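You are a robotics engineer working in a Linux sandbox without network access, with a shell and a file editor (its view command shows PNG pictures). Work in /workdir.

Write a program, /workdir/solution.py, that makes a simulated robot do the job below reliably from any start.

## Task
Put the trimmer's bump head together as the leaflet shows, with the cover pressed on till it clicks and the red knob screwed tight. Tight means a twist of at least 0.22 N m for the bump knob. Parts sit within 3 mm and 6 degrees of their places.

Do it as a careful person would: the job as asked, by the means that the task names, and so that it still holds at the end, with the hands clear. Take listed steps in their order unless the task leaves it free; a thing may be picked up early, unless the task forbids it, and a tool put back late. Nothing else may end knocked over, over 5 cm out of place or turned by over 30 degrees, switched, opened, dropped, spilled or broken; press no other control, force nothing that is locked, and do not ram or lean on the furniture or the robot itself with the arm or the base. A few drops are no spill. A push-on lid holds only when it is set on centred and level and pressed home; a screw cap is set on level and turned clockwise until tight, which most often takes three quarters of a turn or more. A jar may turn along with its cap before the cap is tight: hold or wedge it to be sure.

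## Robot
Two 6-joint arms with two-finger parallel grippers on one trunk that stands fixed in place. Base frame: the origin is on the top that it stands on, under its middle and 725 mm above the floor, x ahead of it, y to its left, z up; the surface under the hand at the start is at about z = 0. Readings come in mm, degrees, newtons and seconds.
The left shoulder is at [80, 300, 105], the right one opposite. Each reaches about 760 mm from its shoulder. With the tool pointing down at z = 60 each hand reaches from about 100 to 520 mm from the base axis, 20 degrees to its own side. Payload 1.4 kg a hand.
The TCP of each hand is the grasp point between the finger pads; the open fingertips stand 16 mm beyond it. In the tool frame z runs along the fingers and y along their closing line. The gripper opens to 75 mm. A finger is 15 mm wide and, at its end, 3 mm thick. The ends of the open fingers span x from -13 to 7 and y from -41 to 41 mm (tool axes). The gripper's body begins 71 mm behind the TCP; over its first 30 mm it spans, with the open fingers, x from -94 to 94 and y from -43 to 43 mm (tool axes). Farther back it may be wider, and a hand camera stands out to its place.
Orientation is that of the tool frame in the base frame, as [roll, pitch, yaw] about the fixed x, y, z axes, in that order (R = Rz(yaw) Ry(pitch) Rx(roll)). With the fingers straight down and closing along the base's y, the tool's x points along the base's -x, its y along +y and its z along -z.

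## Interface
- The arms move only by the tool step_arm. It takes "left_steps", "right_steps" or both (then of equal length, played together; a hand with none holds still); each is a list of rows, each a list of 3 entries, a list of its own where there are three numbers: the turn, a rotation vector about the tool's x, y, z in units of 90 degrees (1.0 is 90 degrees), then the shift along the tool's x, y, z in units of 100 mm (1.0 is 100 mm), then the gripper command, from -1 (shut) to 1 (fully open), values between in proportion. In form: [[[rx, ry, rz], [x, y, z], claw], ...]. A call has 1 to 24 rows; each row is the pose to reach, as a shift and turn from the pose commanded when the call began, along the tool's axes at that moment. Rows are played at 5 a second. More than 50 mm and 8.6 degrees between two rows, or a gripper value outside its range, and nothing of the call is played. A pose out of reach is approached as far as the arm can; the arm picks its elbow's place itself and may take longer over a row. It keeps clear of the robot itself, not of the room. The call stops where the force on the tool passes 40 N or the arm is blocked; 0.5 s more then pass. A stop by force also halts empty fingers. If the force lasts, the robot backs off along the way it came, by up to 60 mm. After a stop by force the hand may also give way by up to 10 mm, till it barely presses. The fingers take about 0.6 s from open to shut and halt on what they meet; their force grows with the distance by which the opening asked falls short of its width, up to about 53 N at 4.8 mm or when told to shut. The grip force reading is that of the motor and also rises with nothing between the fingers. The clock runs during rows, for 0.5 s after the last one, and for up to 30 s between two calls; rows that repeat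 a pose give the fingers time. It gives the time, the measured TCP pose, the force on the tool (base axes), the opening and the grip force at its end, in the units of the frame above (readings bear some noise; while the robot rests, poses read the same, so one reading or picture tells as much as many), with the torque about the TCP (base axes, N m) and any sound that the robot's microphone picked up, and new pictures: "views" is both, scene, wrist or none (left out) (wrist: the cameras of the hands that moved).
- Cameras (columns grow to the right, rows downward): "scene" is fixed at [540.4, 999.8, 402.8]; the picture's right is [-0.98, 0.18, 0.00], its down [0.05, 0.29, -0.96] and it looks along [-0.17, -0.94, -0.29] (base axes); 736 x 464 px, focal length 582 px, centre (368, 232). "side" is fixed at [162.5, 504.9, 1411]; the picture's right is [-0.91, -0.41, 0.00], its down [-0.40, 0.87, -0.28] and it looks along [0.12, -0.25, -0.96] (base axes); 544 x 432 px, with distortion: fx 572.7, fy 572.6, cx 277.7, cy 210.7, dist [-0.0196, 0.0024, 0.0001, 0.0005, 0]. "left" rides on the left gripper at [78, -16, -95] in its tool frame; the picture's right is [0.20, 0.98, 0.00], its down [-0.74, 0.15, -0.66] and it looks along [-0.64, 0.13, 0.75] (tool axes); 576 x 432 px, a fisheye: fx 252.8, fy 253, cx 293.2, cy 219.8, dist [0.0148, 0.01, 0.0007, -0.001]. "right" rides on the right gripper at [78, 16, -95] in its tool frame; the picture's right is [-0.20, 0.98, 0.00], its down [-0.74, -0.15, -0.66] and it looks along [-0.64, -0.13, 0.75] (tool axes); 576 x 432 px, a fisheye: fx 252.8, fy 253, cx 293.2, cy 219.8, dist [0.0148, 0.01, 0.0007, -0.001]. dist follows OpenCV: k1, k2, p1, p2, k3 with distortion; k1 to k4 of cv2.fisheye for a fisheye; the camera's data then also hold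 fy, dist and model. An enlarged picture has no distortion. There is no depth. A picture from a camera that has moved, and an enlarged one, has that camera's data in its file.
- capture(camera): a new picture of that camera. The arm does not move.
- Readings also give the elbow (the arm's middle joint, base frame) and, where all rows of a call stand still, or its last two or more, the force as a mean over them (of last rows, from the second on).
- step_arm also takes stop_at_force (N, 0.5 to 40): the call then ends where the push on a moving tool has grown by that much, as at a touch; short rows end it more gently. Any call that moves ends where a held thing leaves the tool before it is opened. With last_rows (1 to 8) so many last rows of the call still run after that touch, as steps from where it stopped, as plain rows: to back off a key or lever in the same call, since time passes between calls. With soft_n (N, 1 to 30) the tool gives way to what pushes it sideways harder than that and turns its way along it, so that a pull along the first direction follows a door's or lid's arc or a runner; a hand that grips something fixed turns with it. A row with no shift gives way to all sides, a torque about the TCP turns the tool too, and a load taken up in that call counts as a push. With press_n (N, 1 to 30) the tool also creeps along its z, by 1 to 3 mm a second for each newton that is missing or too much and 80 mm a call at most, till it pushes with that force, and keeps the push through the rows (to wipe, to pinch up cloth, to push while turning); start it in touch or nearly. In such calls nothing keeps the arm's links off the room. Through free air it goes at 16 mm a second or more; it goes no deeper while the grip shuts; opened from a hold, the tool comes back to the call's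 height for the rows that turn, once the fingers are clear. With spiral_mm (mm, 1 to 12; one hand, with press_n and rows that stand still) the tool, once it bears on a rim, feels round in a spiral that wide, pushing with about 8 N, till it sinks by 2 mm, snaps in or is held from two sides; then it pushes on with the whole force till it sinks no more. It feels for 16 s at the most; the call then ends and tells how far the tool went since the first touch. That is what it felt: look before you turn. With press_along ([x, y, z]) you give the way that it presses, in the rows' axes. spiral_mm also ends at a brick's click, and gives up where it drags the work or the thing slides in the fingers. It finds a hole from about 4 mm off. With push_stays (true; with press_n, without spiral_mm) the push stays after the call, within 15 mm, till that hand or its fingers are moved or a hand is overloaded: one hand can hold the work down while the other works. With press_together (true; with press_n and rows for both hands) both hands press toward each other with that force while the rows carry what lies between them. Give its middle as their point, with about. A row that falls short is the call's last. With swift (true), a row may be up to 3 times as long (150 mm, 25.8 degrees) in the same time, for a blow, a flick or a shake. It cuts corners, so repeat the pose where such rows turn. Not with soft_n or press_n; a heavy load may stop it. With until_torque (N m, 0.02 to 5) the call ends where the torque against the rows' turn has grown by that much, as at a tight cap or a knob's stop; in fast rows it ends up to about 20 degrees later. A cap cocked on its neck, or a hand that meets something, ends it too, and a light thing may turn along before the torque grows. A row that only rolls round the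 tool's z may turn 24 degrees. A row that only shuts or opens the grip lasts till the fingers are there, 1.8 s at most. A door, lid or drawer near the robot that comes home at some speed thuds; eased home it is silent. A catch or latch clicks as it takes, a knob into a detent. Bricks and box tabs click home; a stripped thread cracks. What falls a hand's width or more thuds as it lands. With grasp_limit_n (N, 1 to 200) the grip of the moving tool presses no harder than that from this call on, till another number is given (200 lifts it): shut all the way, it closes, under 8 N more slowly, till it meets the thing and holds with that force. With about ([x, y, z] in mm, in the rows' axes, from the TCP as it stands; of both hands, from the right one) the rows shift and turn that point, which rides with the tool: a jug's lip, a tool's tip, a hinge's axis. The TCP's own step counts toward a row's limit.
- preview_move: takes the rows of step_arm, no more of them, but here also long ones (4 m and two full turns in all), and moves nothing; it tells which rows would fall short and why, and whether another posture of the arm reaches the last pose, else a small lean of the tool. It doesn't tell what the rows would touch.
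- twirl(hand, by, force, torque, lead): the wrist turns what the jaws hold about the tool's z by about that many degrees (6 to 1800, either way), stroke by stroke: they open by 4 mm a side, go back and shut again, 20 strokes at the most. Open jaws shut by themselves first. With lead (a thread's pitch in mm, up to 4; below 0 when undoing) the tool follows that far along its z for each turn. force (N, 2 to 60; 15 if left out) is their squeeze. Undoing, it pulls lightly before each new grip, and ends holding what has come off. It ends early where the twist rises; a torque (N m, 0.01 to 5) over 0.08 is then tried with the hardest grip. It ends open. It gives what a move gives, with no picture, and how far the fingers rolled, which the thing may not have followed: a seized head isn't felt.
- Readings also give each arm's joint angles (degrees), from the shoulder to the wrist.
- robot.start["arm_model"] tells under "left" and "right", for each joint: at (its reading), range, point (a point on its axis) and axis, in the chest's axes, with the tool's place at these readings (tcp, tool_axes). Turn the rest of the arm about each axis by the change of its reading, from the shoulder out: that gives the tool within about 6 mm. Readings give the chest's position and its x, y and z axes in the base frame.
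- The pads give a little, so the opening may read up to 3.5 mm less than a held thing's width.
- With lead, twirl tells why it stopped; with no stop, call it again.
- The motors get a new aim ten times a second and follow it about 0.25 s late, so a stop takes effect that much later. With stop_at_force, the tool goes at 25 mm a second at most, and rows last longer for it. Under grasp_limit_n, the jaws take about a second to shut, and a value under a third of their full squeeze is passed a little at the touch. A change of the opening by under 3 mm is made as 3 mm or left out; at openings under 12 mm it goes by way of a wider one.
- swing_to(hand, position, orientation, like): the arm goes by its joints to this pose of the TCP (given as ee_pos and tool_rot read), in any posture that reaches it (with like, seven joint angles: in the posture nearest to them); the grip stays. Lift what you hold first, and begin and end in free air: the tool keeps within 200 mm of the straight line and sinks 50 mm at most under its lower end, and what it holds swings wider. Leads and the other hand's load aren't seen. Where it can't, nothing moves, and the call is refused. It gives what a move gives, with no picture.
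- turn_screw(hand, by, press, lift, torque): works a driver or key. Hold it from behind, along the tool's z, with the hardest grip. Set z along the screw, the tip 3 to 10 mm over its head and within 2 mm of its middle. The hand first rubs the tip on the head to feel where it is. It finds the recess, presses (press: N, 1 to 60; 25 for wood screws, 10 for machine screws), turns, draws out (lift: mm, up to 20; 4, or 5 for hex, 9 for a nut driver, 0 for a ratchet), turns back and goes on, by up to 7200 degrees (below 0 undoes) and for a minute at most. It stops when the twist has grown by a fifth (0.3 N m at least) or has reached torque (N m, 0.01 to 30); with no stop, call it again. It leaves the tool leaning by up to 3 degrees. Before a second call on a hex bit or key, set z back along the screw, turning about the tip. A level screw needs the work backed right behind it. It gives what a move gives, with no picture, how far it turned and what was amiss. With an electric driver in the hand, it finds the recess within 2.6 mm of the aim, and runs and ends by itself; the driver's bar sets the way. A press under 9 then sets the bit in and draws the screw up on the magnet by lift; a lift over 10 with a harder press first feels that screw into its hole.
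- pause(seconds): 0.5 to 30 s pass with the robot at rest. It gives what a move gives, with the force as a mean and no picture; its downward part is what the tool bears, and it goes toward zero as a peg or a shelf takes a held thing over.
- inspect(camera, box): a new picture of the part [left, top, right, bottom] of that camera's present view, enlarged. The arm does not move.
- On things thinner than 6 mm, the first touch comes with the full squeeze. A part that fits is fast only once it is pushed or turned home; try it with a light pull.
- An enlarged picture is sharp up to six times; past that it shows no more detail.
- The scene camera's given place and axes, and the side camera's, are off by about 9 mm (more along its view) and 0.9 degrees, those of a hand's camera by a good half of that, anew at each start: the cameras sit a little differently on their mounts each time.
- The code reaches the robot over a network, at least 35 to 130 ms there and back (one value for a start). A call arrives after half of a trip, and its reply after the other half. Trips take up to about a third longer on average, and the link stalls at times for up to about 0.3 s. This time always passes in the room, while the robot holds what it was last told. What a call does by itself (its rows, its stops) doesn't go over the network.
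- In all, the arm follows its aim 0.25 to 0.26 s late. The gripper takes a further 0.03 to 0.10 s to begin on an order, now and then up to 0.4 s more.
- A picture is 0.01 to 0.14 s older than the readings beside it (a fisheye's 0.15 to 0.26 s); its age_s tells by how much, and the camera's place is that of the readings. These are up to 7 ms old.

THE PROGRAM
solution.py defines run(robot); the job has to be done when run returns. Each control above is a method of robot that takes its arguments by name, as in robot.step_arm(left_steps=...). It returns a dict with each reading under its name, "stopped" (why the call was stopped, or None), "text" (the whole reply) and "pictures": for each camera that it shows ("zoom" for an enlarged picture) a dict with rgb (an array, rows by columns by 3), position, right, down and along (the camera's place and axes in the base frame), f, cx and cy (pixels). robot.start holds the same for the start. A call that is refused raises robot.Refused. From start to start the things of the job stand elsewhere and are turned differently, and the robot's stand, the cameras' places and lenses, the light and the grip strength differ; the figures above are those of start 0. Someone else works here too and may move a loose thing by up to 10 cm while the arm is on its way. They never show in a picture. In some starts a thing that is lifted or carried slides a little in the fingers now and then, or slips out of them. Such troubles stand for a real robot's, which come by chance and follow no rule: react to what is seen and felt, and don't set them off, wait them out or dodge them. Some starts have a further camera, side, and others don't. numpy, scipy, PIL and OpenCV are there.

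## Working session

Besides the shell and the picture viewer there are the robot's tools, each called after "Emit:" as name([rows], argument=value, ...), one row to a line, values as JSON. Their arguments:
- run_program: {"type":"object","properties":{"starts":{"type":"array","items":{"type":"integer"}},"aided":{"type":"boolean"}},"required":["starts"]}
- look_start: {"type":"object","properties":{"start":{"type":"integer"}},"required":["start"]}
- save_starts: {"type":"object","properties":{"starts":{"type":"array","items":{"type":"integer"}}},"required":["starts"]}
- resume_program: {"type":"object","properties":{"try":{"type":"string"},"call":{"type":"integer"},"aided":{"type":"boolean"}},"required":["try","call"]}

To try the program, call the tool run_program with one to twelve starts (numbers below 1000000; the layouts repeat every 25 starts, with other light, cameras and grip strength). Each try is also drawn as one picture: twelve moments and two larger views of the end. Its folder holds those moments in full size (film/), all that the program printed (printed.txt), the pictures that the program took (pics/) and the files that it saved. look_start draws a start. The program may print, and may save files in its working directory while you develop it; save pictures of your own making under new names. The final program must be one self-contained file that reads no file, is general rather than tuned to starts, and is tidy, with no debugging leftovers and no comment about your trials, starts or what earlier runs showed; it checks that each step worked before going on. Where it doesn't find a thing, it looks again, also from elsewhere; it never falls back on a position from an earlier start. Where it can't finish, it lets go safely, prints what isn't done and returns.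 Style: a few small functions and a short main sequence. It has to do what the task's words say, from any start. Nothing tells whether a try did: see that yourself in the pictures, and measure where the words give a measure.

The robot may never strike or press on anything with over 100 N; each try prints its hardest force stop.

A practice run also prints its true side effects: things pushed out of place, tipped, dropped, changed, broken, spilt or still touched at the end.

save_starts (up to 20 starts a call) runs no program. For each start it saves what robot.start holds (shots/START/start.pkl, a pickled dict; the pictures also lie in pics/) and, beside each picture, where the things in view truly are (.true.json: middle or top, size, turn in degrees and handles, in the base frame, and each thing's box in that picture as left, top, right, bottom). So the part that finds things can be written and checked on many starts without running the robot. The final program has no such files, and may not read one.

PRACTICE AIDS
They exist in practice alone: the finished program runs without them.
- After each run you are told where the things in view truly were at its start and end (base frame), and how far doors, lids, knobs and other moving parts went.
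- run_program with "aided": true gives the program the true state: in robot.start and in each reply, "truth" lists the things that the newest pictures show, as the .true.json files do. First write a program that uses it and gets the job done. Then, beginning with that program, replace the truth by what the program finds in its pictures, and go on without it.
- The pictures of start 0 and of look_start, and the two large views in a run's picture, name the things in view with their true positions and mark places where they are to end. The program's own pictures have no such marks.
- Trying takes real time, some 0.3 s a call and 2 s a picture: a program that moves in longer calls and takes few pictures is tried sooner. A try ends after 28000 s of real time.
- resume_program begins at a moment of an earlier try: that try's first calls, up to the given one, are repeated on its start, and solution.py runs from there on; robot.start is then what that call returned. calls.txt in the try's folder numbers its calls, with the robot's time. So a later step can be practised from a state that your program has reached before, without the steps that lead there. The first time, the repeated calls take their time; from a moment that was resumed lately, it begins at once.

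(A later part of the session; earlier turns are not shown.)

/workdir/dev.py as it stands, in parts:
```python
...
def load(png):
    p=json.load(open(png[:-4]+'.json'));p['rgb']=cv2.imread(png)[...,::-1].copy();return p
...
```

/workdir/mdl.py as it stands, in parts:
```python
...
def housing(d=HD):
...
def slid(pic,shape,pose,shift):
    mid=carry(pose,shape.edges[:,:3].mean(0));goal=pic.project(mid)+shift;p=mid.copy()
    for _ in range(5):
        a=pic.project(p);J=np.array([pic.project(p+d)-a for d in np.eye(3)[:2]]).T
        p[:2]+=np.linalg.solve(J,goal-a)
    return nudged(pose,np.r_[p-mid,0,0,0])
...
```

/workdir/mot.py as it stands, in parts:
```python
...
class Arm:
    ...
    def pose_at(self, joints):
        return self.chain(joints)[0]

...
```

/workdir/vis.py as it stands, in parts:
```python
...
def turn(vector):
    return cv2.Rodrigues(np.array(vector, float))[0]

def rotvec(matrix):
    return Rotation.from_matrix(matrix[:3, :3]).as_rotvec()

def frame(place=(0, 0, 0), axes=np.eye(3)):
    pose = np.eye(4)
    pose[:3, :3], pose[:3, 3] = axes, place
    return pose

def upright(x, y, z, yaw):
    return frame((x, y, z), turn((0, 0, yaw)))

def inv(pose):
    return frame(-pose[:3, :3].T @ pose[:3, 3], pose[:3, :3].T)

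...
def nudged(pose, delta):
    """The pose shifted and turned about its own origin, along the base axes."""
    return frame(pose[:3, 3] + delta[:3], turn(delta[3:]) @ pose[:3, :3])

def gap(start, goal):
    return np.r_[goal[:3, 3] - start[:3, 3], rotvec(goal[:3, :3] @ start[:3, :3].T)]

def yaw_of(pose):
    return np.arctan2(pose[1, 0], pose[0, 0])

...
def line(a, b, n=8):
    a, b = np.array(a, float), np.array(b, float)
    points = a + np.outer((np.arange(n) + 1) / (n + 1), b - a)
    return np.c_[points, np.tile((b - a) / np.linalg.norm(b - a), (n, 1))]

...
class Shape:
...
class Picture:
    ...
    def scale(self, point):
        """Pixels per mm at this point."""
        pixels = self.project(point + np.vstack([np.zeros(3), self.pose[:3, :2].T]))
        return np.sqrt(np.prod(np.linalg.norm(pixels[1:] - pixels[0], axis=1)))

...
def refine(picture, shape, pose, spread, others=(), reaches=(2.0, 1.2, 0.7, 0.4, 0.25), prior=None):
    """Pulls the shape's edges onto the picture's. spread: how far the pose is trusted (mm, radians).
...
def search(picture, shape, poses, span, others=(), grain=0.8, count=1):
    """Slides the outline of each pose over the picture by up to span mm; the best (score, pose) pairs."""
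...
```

View /workdir/tmp/m1.png

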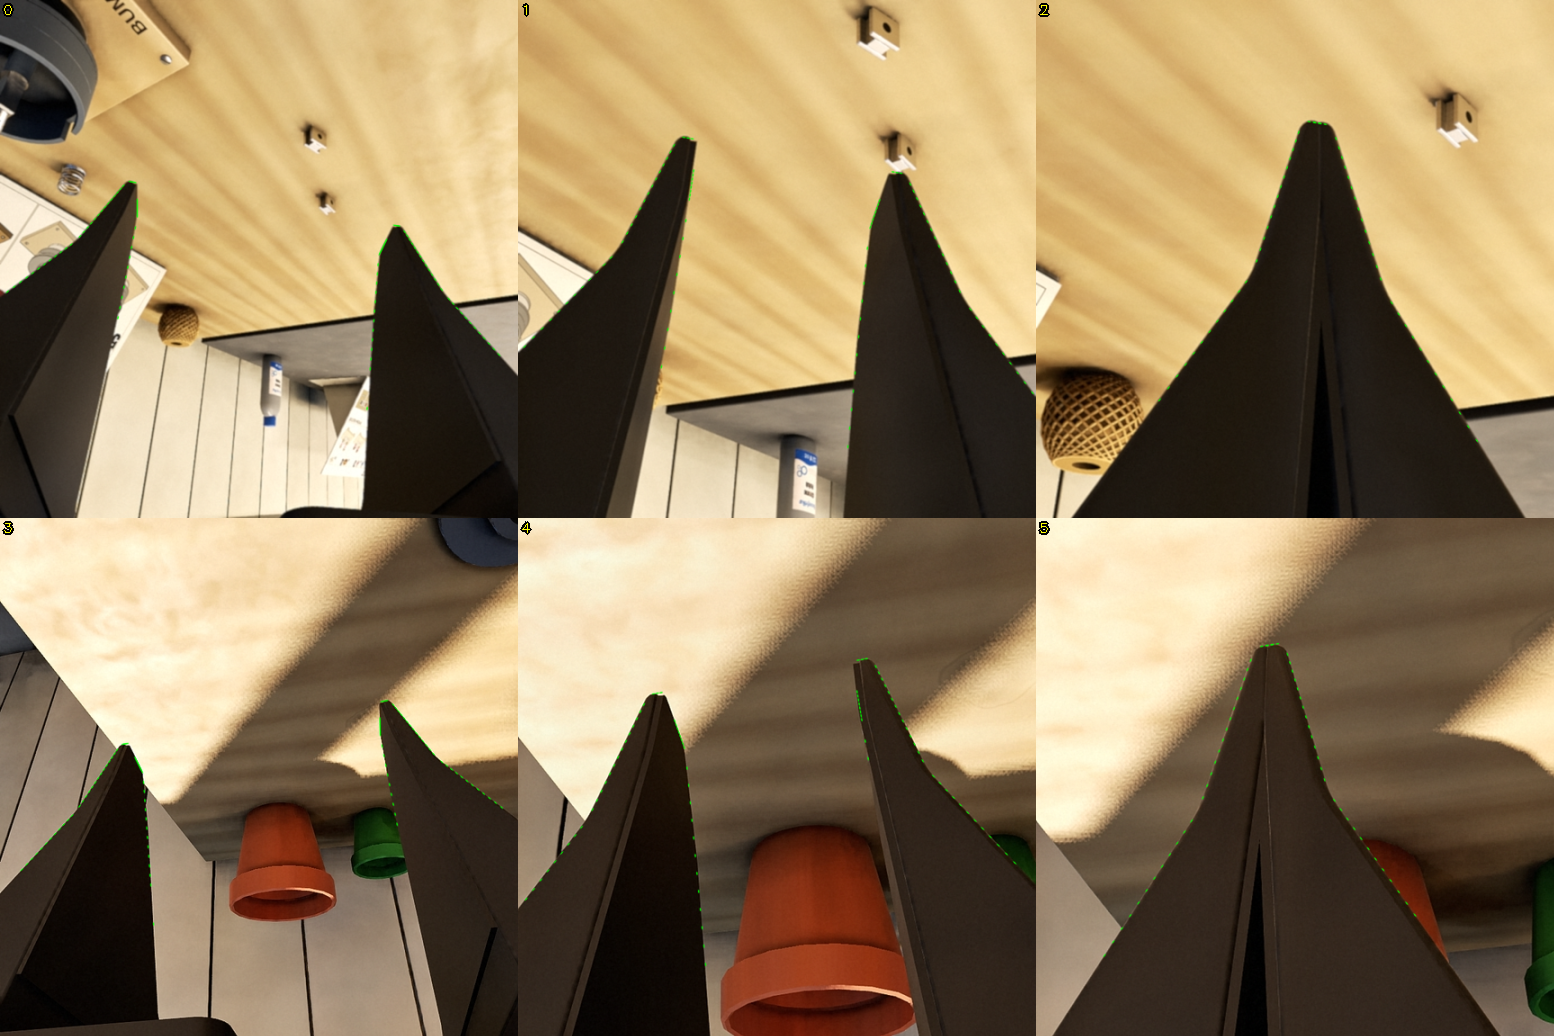

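```bash
cd /workdir; cat >> mdl.py <<'E'

def gripper(opening):
    half = opening / 2
    edges = np.vstack([line((6.8, 3.12, 15.4), (7.0, 7.82, -11.6), 14), line((7.0, 7.82, -11.6), (7.15, 15.67, -30.6), 12),
                       line((2.5, 0, 15), (-4.65, 0, 15), 8), line((-4.65, 0, 15), (-37.3, 0.86, -22.6), 16),
                       line((6.8, 0.3, 16.2), (6.8, 2.8, 16.2), 3)]) + (0, half, 0, 0, 0, 0)
    return Shape([edges, edges * (1, -1, 1, 1, -1, 1)], [], lambda p: np.zeros(p.shape[:-1], bool))

def hand_solid(opening, m=0.7):
    def inside(p):
        x, y, up = p[..., 0], abs(p[..., 1]) - opening / 2, 16 - p[..., 2]
        finger = (y > -m) & (y < 3 + m + np.maximum(0.175 * up, 0.415 * up - 6.6)) & (x < 7 + m) & (x > -4.5 - m - 0.87 * up) & (up > -m)
        return (finger & (up < 72)) | ((up > 68) & (up < 105) & (x < 12) & (x > -95) & (y < 32))
    return Shape([np.zeros((0, 6))], [], inside)
def calibrate_mount(data,mount,width):
    p=Picture(data,mount);sh=gripper(width)
    s,P,shift=search(p,sh,[frame(mount[:3,2]*z) for z in range(-18,19,3)],16,grain=.7)[0]
    P[:3,3]+=mount[:3,:2]@shift/p.scale(np.zeros(3))
    P,sc,_=refine(p,sh,P,np.array([8,8,8,.004,.004,.004]))
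    return inv(P)@mount,sc,P
E
cat > t4.py <<'E'
from mdl import *
from mot import Arm
import pickle,glob,tools_m as t
np.set_printoptions(precision=2,suppress=True,linewidth=150)
HH=pickle.load(open('tmp/housings.pkl','rb'));sh=housing();out={}
for f in sorted(glob.glob('runs/008_start*/log.pkl')):
    n=int(f.split('start')[1].split('/')[0]);L,st=pickle.load(open(f,'rb'))
    class R: start=st
    out[n]=[]
    for s in ('left','right'):
        a=Arm(R,s);l=[l for l in L if l['tag']=='fing' and l['side']==s][0]
        M,sc,P=calibrate_mount(l['data'],l['mount'],l['width']);print(n,s,round(sc,2),P[:3,3],np.degrees(rotvec(P)),end=' | ')
        for l in L:
            if l['tag']!='cal' or l['side']!=s: continue
            cam=a.pose_at(l['joints'])@M;p=Picture(l['data'],cam);oth=[(hand_solid(75),a.pose_at(l['joints']))]
            P=upright(HH[n][0],HH[n][1],0,HH[n][2])
            c=[]
            for _,P,shift in search(p,sh,[nudged(P,np.array([0,0,z,0,0,y])) for z in(-30,-15,0,15,30) for y in (-.07,0,.07)],70,oth,grain=1.5,count=3):
                P=slid(p,sh,P,shift);P,sc,I=refine(p,sh,P,np.array([30,30,30,.1,.1,.1]),oth,reaches=(4,3,2,1.2,.7,.4,.25));c.append((sc,P,I))
            sc,P,I=max(c,key=lambda x:x[0]);print('%.2f'%sc,end=' ')
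            out[n].append(dict(side=s,joints=l['joints'],aim=l['aim'],M=M,rel=inv(cam)@P,I=I,sc=sc,P=P))
        print()
pickle.dump(out,open('tmp/cal.pkl','wb'))
E
time python3 t4.py
cat > t5.py <<'E'
from mdl import *
from mot import Arm
import pickle,glob,sys
from scipy.optimize import least_squares
np.set_printoptions(precision=1,suppress=True,linewidth=170)
out=pickle.load(open('tmp/cal.pkl','rb'))
for n,obs in out.items():
    class R: start=pickle.load(open(f'shots/{n}/start.pkl','rb'))
    A={s:Arm(R,s) for s in ('left','right')};obs=[o for o in obs if o['sc']>.3]
    def errs(x):
        H=upright(x[0],x[1],0,x[2]);r=[]
        for o in obs:
            k=3+9*(o['side']=='right');P=A[o['side']].pose_at(o['joints']+x[k:k+6])@o['M']@frame(axes=turn(x[k+6:k+9]))@o['rel']
            r.append(gap(nudged(H,np.array([0,0,60,0,0,0.])),P@frame((0,0,60))))
        return np.array(r)
    def res(x):
        r=errs(x);return np.concatenate([np.linalg.cholesky(np.linalg.inv(np.linalg.inv(o['I']+1e-6*np.eye(6))+np.diag([1,1,1,.005,.005,.005])**2)).T@e for o,e in zip(obs,r)]+[x[3:]/np.tile([.04]*6+[.008]*3,2)])
    x=least_squares(res,np.r_[obs[0]['P'][:2,3],yaw_of(obs[0]['P']),np.zeros(18)],loss='soft_l1').x
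    e=errs(x);e[:,3:]=np.degrees(e[:,3:])
    print(n,x[:2],np.degrees(x[2:3]),np.degrees(x[3:12]),np.degrees(x[12:]),'rms',np.sqrt((e**2).mean(0)))
    if n in (11,):
        for o,r in zip(obs,e): print('   ',o['side'],np.degrees(o['joints']).round(),r)
E
python3 t5.py
```

```text
0 left 0.65 [ 1.96  0.33 -6.45] [ 0.08  0.06 -0.09] | 0.44 0.48 0.41 0.48 0.49 0.46 0.42 0.47 0.44 
0 right 0.47 [ 2.81  4.47 -1.99] [-0.1  -0.19  0.1 ] | 0.55 0.52 0.55 0.54 0.54 0.54 0.50 0.55 
10 left 0.7 [-2.39  2.49  6.45] [ 0.16 -0.11 -0.16] | 0.54 0.56 0.52 0.52 0.24 0.56 0.51 0.55 
10 right 0.68 [ 4.01  3.79 -3.52] [ 0.14  0.07 -0.05] | 0.57 0.51 0.54 0.58 0.56 0.51 0.56 0.58 0.56 
11 left 0.57 [-0.69  1.07  8.83] [-0.19 -0.1   0.13] | 0.47 0.45 0.45 0.50 0.48 0.49 0.46 0.26 0.47 
11 right 0.63 [ 0.25  0.5  -2.11] [ 0.14  0.01 -0.04] | 0.55 0.48 0.52 0.51 0.18 0.54 0.53 0.53 0.53 
14 left 0.46 [ 2.01  5.11 -4.3 ] [-0.07 -0.16  0.04] | 0.45 0.44 0.46 0.46 0.46 0.21 0.42 0.44 0.45 
14 right 0.63 [ 0.94 -2.29 -4.67] [-0.21 -0.01  0.18] | 0.15 0.30 0.15 0.20 0.10 0.52 0.11 0.16 
16 left 0.69 [-1.17 -3.98 -1.17] [-0.32 -0.07  0.16] | 0.58 0.56 0.58 0.57 0.59 0.62 0.56 0.55 0.58 
16 right 0.68 [-3.82 -1.38  4.58] [-0.05 -0.11  0.11] | 0.21 0.51 0.50 0.27 0.54 0.53 0.50 0.11 0.17 
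2 left 0.64 [-7.64  0.84  8.17] [-0.   -0.17  0.02] | 0.56 0.60 0.59 0.56 0.56 0.60 0.55 0.56 0.57 
2 right 0.57 [ 3.09 -5.12  4.5 ] [ 0.06  0.11 -0.04] | 0.54 0.38 0.52 0.54 0.55 0.59 0.53 0.54 
22 left 0.56 [7.92 1.18 0.62] [-0.03 -0.04 -0.03] | 0.51 0.53 0.47 0.52 0.52 0.54 0.49 0.52 0.50 
22 right 0.66 [-2.95 -3.98 -0.99] [-0.12  0.07  0.11] | 0.52 0.45 0.46 0.48 0.46 0.59 0.47 0.52 
5 left 0.65 [-1.15  5.55 -6.35] [ 0.11 -0.12 -0.13] | 0.47 0.50 0.40 0.52 0.48 0.51 0.45 0.49 0.47 
5 right 0.63 [ 3.27  5.48 -6.37] [ 0.03 -0.14  0.02] | 0.53 0.53 0.55 0.52 0.55 0.54 0.53 0.52 
7 left 0.64 [-7.68  1.56  2.08] [-0.38 -0.03  0.19] | 0.56 0.56 0.55 0.57 0.59 0.51 0.12 0.57 0.56 
7 right 0.51 [ 2.39 -0.93 -0.04] [ 0.06  0.04 -0.04] | 0.10 0.19 0.57 0.20 0.26 0.51 0.12 0.11 
0 [381.1 162.5] [45.3] [ 0.9 -0.5  0.7 -2.   2.6  2.8 -0.6 -0.1 -0.2] [ 1.6  0.7 -0.7 -2.1  2.7 -2.3  0.1  0.1  0.3] rms [0.9 0.6 0.7 0.1 0.1 0.1]
10 [382.7 -88.3] [1.9] [-0.7 -0.2  1.2  1.5  2.7  1.6 -0.1 -0.  -0. ] [ 2.1 -0.1  0.4 -2.4  0.6  2.2 -0.3  0.1  0. ] rms [0.8 0.7 0.6 0.2 0.1 0.1]
11 [249.4  85.8] [91.5] [-0.9  0.   0.8  1.2  1.  -1.3 -0.3 -0.2  0.1] [ 1.7  0.2  0.2 -2.5 -0.1 -1.4 -0.3  0.   0.1] rms [1.1 0.7 0.3 0.1 0.1 0.2]
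    left [ 50. -29. 108.  81.  90.   0.] [ 0.8 -0.2  0.5 -0.   0.  -0. ]
    left [ 53. -25. 111.  79.  87.  39.] [-0.5 -0.9  0.3 -0.   0.1 -0. ]
    left [ 47. -24. 111.  79.  93. -39.] [ 1.6  1.4 -0.1  0.1  0.   0.1]
    left [ 50. -10. 105.  75.  90.  -0.] [-0.8 -0.2 -0.1 -0.1 -0.1 -0. ]
    left [ 61. -13. 107.  72.  93. -60.] [-0.3 -0.1  0.3 -0.3  0.2 -0.2]
    left [ 40. -13. 107.  72.  88.  60.] [-0.  -0.1 -0.7  0.1 -0.1  0.1]
    left [ 50. -16. 113.  83.  90.   0.] [-2.7  1.6 -0.1  0.3  0.1 -0.3]
    left [ 50. -29. 108.  81.  90.  -0.] [ 1.2 -0.1  0.3 -0.   0.1  0.1]
    right [65.  0. 87. 73. 90.  0.] [ 0.7  0.3  0.   0.  -0.1  0. ]
    right [73.  5. 87. 73. 89. 44.] [-1.  -0.1  0.6 -0.   0.2 -0. ]
    right [ 56.   6.  87.  73.  91. -44.] [ 2.3 -0.9 -0.3  0.1  0.1 -0. ]
    right [65. 16. 78. 76. 90. -0.] [-0.6  0.   0.1  0.1 -0.   0.1]
    right [57.  6. 90. 70. 88. 63.] [ 0.6 -0.2 -0.3 -0.2  0.1 -0.4]
    right [65. 14. 82. 83. 90.  0.] [-0.7 -0.5  0.1 -0.1 -0.   0.2]
    right [65.  2. 96. 58. 90.  0.] [-0.4  0.6 -0.2  0.1  0.   0. ]
    right [64.  1. 87. 72. 90. -0.] [0.2 0.1 0.2 0.1 0.1 0. ]
14 [344.5 175.3] [89.] [ 0.5 -0.5  1.   0.3 -0.8  2.3 -0.3 -0.1 -0.1] [-0.8  1.   1.2  3.2  2.  -0.4 -0.  -0.1 -0.1] rms [0.9 0.7 0.2 0.2 0.1 0.2]
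16 [325.5 -51.2] [134.2] [ 1.4  0.2  0.4  0.1  1.6 -0.5 -0.2  0.  -0.1] [-0.7  0.6  0.9  1.8 -0.5 -0.1 -0.3  0.1 -0.1] rms [1.  0.9 0.5 0.2 0.1 0.2]
2 [257.9 277. ] [89.3] [ 1.   0.2  0.3 -2.2  0.3  1.4 -0.1  0.1  0.1] [ 0.3  0.4  0.5 -0.5  2.7  0.4 -0.2  0.1  0.5] rms [0.9 0.6 0.7 0.1 0.1 0.1]
22 [361.4  92. ] [-0.8] [ 0.5 -0.1  0.7  1.  -0.8  4.6 -0.2 -0.2 -0.2] [ 0.3 -0.9  2.2  1.7  2.6 -0.1 -0.5  0.1  0.2] rms [1.  0.8 0.7 0.1 0.1 0.1]
5 [421.7 113.3] [43.1] [ 1.8 -0.3  0.  -4.3 -1.3 -1.  -0.3 -0.1 -0.1] [-1.8 -0.3  0.9  0.1  0.2 -1.3  0.1 -0.1  0.2] rms [0.7 1.  0.6 0.2 0.1 0.2]
7 [200.3 227.9] [90.3] [-0.4 -0.1  0.8 -0.4  0.6  5.5 -0.1 -0.  -0.1] [-0.7  0.7  0.8  1.1  2.5  1.2 -0.4  0.   0.1] rms [0.4 0.6 0.3 0.2 0.1 0.2]
real	1m16.170s
user	1m15.537s
sys	0m0.708s
```

```bash
cd /workdir && ls -la && cat vis.py
```

```text
total 96
drwxr-xr-x  8 agent agent  4096 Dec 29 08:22 .
drwxr-xr-x 22 root  root   4096 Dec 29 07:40 ..
drwxr-xr-x  2 agent agent  4096 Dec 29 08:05 __pycache__
-rw-r--r--  1 agent agent  3653 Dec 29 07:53 dev.py
-rw-r--r--  1 agent agent  2083 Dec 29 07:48 kin.py
-rw-r--r--  1 agent agent  4576 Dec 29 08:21 mdl.py
-rw-r--r--  1 agent agent  5942 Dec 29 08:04 mot.py
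drwxr-xr-x  2 agent agent  4096 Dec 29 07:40 pics
drwxr-xr-x 16 agent agent  4096 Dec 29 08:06 runs
drwxr-xr-x 27 agent agent  4096 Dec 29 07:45 shots
-rw-r--r--  1 agent agent  1656 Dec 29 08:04 solution.py
drwxr-xr-x  3 agent agent  4096 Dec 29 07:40 start0
-rw-r--r--  1 agent agent  1148 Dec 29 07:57 t1.py
-rw-r--r--  1 agent agent  1607 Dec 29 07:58 t2.py
-rw-r--r--  1 agent agent  2653 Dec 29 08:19 t3.py
-rw-r--r--  1 agent agent  1382 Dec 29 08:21 t4.py
-rw-r--r--  1 agent agent  1278 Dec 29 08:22 t5.py
drwxr-xr-x  2 agent agent  4096 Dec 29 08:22 tmp
-rw-r--r--  1 agent agent  1408 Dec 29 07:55 tools_m.py
-rw-r--r--  1 agent agent 10740 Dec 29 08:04 vis.py
import cv2
import numpy as np
from scipy.spatial.transform import Rotation

# ---------------------------------------------------------------- geometry

def turn(vector):
    return cv2.Rodrigues(np.array(vector, float))[0]

def rotvec(matrix):
    return Rotation.from_matrix(matrix[:3, :3]).as_rotvec()

def frame(place=(0, 0, 0), axes=np.eye(3)):
    pose = np.eye(4)
    pose[:3, :3], pose[:3, 3] = axes, place
    return pose

def upright(x, y, z, yaw):
    return frame((x, y, z), turn((0, 0, yaw)))

def inv(pose):
    return frame(-pose[:3, :3].T @ pose[:3, 3], pose[:3, :3].T)

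def carry(pose, points):
    return np.asarray(points, float) @ pose[:3, :3].T + pose[:3, 3]

def nudged(pose, delta):
    """The pose shifted and turned about its own origin, along the base axes."""
    return frame(pose[:3, 3] + delta[:3], turn(delta[3:]) @ pose[:3, :3])

def gap(start, goal):
    return np.r_[goal[:3, 3] - start[:3, 3], rotvec(goal[:3, :3] @ start[:3, :3].T)]

def yaw_of(pose):
    return np.arctan2(pose[1, 0], pose[0, 0])

def wrap(angle, period=2 * np.pi):
    return (angle + period / 2) % period - period / 2

# ---------------------------------------------------------------- shapes

def line(a, b, n=8):
    a, b = np.array(a, float), np.array(b, float)
    points = a + np.outer((np.arange(n) + 1) / (n + 1), b - a)
    return np.c_[points, np.tile((b - a) / np.linalg.norm(b - a), (n, 1))]

def ring(radius, z, n=48, x=0.0, y=0.0):
    angle = (np.arange(n) + 0.5) * 2 * np.pi / n
    c, s = np.cos(angle), np.sin(angle)
    return np.c_[x + radius * c, y + radius * s, np.full(n, z), -s, c, np.zeros(n)]

def quartered(*edges):
    """The edges and their mirror images in x and in y."""
    edges = np.vstack(edges)
    return np.vstack([edges * (sx, sy, 1, sx, sy, 1) for sx in (1, -1) for sy in (1, -1)])

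def in_tube(p, inner, outer, low, high):
    r = np.hypot(p[..., 0], p[..., 1])
    return (r >= inner) & (r < outer) & (p[..., 2] > low) & (p[..., 2] < high)

def in_box(p, half_x, half_y, low, high):
    return (abs(p[..., 0]) < half_x) & (abs(p[..., 1]) < half_y) & (p[..., 2] > low) & (p[..., 2] < high)

class Shape:
    def __init__(self, edges, barrels, inside):
        self.edges, self.barrels, self.inside = np.vstack(edges), barrels, inside

    def outline(self, eye):
        """Points and directions of all edges, with the flanks of round parts as seen from eye."""
        parts = [self.edges]
        bearing, reach = np.arctan2(eye[1], eye[0]), np.hypot(eye[0], eye[1])
        for radius, low, high, n in self.barrels:
            for sign in (1, -1):
                angle = bearing + sign * np.arccos(min(1, radius / reach))
                x, y = radius * np.cos(angle), radius * np.sin(angle)
                parts.append(line((x, y, low), (x, y, high), n))
        return np.vstack(parts)

class Picture:
    def __init__(self, data, pose=None):
        self.rgb = data["rgb"]
        self.focal = np.array([data["f"], data.get("fy", data["f"])])
        self.centre = np.array([data["cx"], data["cy"]]) - 0.5
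        self.model, self.dist = data.get("model"), data.get("dist")
        axes = Rotation.from_matrix(np.array([data["right"], data["down"], data["along"]]).T).as_matrix()
        self.pose = frame(data["position"], axes) if pose is None else pose
        self.size = np.array(self.rgb.shape[1::-1])
        self._slopes = {}

    def project(self, points):
        c = (np.asarray(points, float) - self.pose[:3, 3]) @ self.pose[:3, :3]
        r = np.hypot(c[..., 0], c[..., 1]) + 1e-9
        if self.model == "fisheye":
            angle = np.arctan2(r, c[..., 2])
            bent = angle * np.polyval([*self.dist[::-1], 1], np.minimum(angle, 1.5) ** 2)
        else:
            bent = r / np.maximum(c[..., 2], 1e-3)
            if self.model:
                bent = bent * np.polyval([self.dist[1], self.dist[0], 1], np.minimum(bent, 1.5) ** 2)
        return c[..., :2] * (bent / r)[..., None] * self.focal + self.centre

    def covers(self, pixels, margin=3):
        inside = np.all((pixels >= margin) & (pixels < self.size - 1 - margin), axis=-1)
        if self.model == "fisheye":
            inside &= np.linalg.norm((pixels - self.centre) / self.focal, axis=-1) < 1.1
        return inside

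    def scale(self, point):
        """Pixels per mm at this point."""
        pixels = self.project(point + np.vstack([np.zeros(3), self.pose[:3, :2].T]))
        return np.sqrt(np.prod(np.linalg.norm(pixels[1:] - pixels[0], axis=1)))

    def slopes(self, blur):
        """The colour gradient, relative to the brightness nearby."""
        blur = round(max(blur, 0.7) * 4) / 4
        if blur not in self._slopes:
            smooth = cv2.GaussianBlur(np.log(self.rgb.astype(np.float32) + 25), (0, 0), blur)
            self._slopes[blur] = [cv2.Sobel(smooth, cv2.CV_32F, *d, scale=blur / 8) for d in ((1, 0), (0, 1))]
        return self._slopes[blur]

def sample(image, pixels):
    pixels = np.asarray(pixels, np.float32)
    return cv2.remap(image, pixels[..., 0], pixels[..., 1], cv2.INTER_LINEAR, borderMode=cv2.BORDER_REPLICATE)

RAY_STEPS = np.r_[np.arange(0.6, 12, 0.8), np.arange(12, 130, 2.0)]

def hidden(points, eye, solids):
    """Which points lie behind one of the solids, each a (shape, pose)."""
    towards = eye - points
    rays = points[:, None] + RAY_STEPS[:, None] * (towards / np.linalg.norm(towards, axis=1)[:, None])[:, None]
    result = np.zeros(len(points), bool)
    for shape, pose in solids:
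        result |= shape.inside(carry(inv(pose), rays)).any(axis=1)
    return result

def visible_edges(picture, shape, pose, others=()):
    """The shape's edge samples (own frame) that the picture should show."""
    eye = picture.pose[:3, 3]
    edges = shape.outline(carry(inv(pose), eye))
    points = carry(pose, edges[:, :3])
    keep = picture.covers(picture.project(points))
    keep[keep] = ~hidden(points[keep], eye, [(shape, pose), *others])
    return edges[keep], keep

def drawn(picture, edges, pose):
    """Pixels and unit normals of edge samples."""
    pixels = picture.project(carry(pose, edges[:, :3]))
    along = picture.project(carry(pose, edges[:, :3] + 0.1 * edges[:, 3:])) - pixels
    along /= np.linalg.norm(along, axis=1)[:, None] + 1e-9
    return pixels, along[:, ::-1] * (1, -1)

def edge_strength(gx, gy, normals):
    """0 to 1: how clearly an edge with this normal runs through a place."""
    across = np.linalg.norm(gx * normals[..., :1] + gy * normals[..., 1:], axis=-1)
    along = np.linalg.norm(gy * normals[..., :1] - gx * normals[..., 1:], axis=-1)
    net = np.maximum(across - 1.5 * along, 0)
    return net / (net + 0.05)

def nearest_edges(picture, pixels, normals, reach):
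    """For each sample the offset along its normal to the likeliest edge, and that edge's strength."""
    steps = np.linspace(-2 * reach, 2 * reach, 2 * int(min(4 * reach, 20)) + 1)
    path = pixels[:, None] + steps[:, None] * normals[:, None]
    tangent = normals[:, None, ::-1] * (1, -1)
    gx, gy = (sum(sample(g, path + k * tangent) for k in (-1.5, 0, 1.5)) / 3 for g in picture.slopes(min(reach / 3, 2.5)))
    strength = edge_strength(gx, gy, normals[:, None])
    left, mid, right = strength[:, :-2], strength[:, 1:-1], strength[:, 2:]
    merit = mid * ((mid >= left) & (mid > right)) * np.exp(-0.5 * (steps[1:-1] / reach) ** 2)
    pick = np.arange(len(pixels)), merit.argmax(axis=1)
    fraction = 0.5 * (right - left)[pick] / np.maximum((2 * mid - left - right)[pick], 1e-9)
    offsets = steps[1:-1][pick[1]] + np.clip(fraction, -0.5, 0.5) * (steps[1] - steps[0])
    return offsets, mid[pick] * (merit[pick] > 0)

def refine(picture, shape, pose, spread, others=(), reaches=(2.0, 1.2, 0.7, 0.4, 0.25), prior=None):
    """Pulls the shape's edges onto the picture's. spread: how far the pose is trusted (mm, radians).

    Returns the pose, a score from 0 to 1 and the information matrix that the picture gave."""
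    prior = pose if prior is None else prior
    stiffness = np.diag(1 / np.square(spread)) if np.ndim(spread) == 1 else spread
    score, information = 0.0, np.zeros((6, 6))
    for reach in reaches:
        edges, _ = visible_edges(picture, shape, pose, others)
        if len(edges) < 15:
            return pose, 0.0, information
        scale = picture.scale(carry(pose, edges[:, :3].mean(axis=0)))
        reach = max(reach * scale, 1.0)
        for _ in range(3):
            pixels, normals = drawn(picture, edges, pose)
            offsets, strength = nearest_edges(picture, pixels, normals, reach)
            slopes = np.array([((picture.project(carry(nudged(pose, d), edges[:, :3])) - pixels) * normals).sum(1) * 1e3
                               for d in np.eye(6) * 1e-3]).T
            step, noise = np.zeros(6), max(reach, 0.3 * scale)
            for _ in range(4):
                agreement = strength / (1 + ((offsets - slopes @ step) / (0.7 * reach)) ** 2) ** 2
                information = slopes.T @ (slopes * agreement[:, None]) / noise ** 2
                pull = slopes.T @ (agreement * offsets) / noise ** 2 + stiffness @ gap(pose, prior)
                step = np.linalg.solve(information + stiffness, pull)
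            pose, score = nudged(pose, step), agreement.mean()
    return pose, score, information

def search(picture, shape, poses, span, others=(), grain=0.8, count=1):
    """Slides the outline of each pose over the picture by up to span mm; the best (score, pose) pairs."""
    middle = carry(poses[0], shape.edges[:, :3].mean(axis=0))
    scale = picture.scale(middle)
    stride = max(1, int(round(grain * scale)))
    gx, gy = (g[::stride, ::stride] for g in picture.slopes(0.6 * stride))
    pad = int(span * scale / stride) + 1
    layers = []
    for angle in np.arange(12) * np.pi / 12:
        layer = edge_strength(gx, gy, np.array([np.cos(angle), np.sin(angle)], np.float32))
        layers.append(np.pad(cv2.GaussianBlur(layer, (0, 0), 0.7), pad))
    found = []
    for pose in poses:
        edges, _ = visible_edges(picture, shape, pose, others)
        pixels, normals = drawn(picture, edges, pose)
        kinds = np.round(np.arctan2(normals[:, 1], normals[:, 0]) * 12 / np.pi).astype(int) % 12
        total = np.zeros((2 * pad + 1, 2 * pad + 1), np.float32)
        for (u, v), kind in zip((pixels / stride + 0.5).astype(int).clip(0, np.array(gx.shape[1::-1]) - 1), kinds):
            total += layers[kind][v:v + 2 * pad + 1, u:u + 2 * pad + 1]
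        shift = (np.array(np.unravel_index(total.argmax(), total.shape)[::-1]) - pad) * stride
        found.append((total.max() / max(len(edges), 30), pose, shift))
    found.sort(key=lambda entry: -entry[0])
    return [(score, pose, shift) for score, pose, shift in found[:count]]
```

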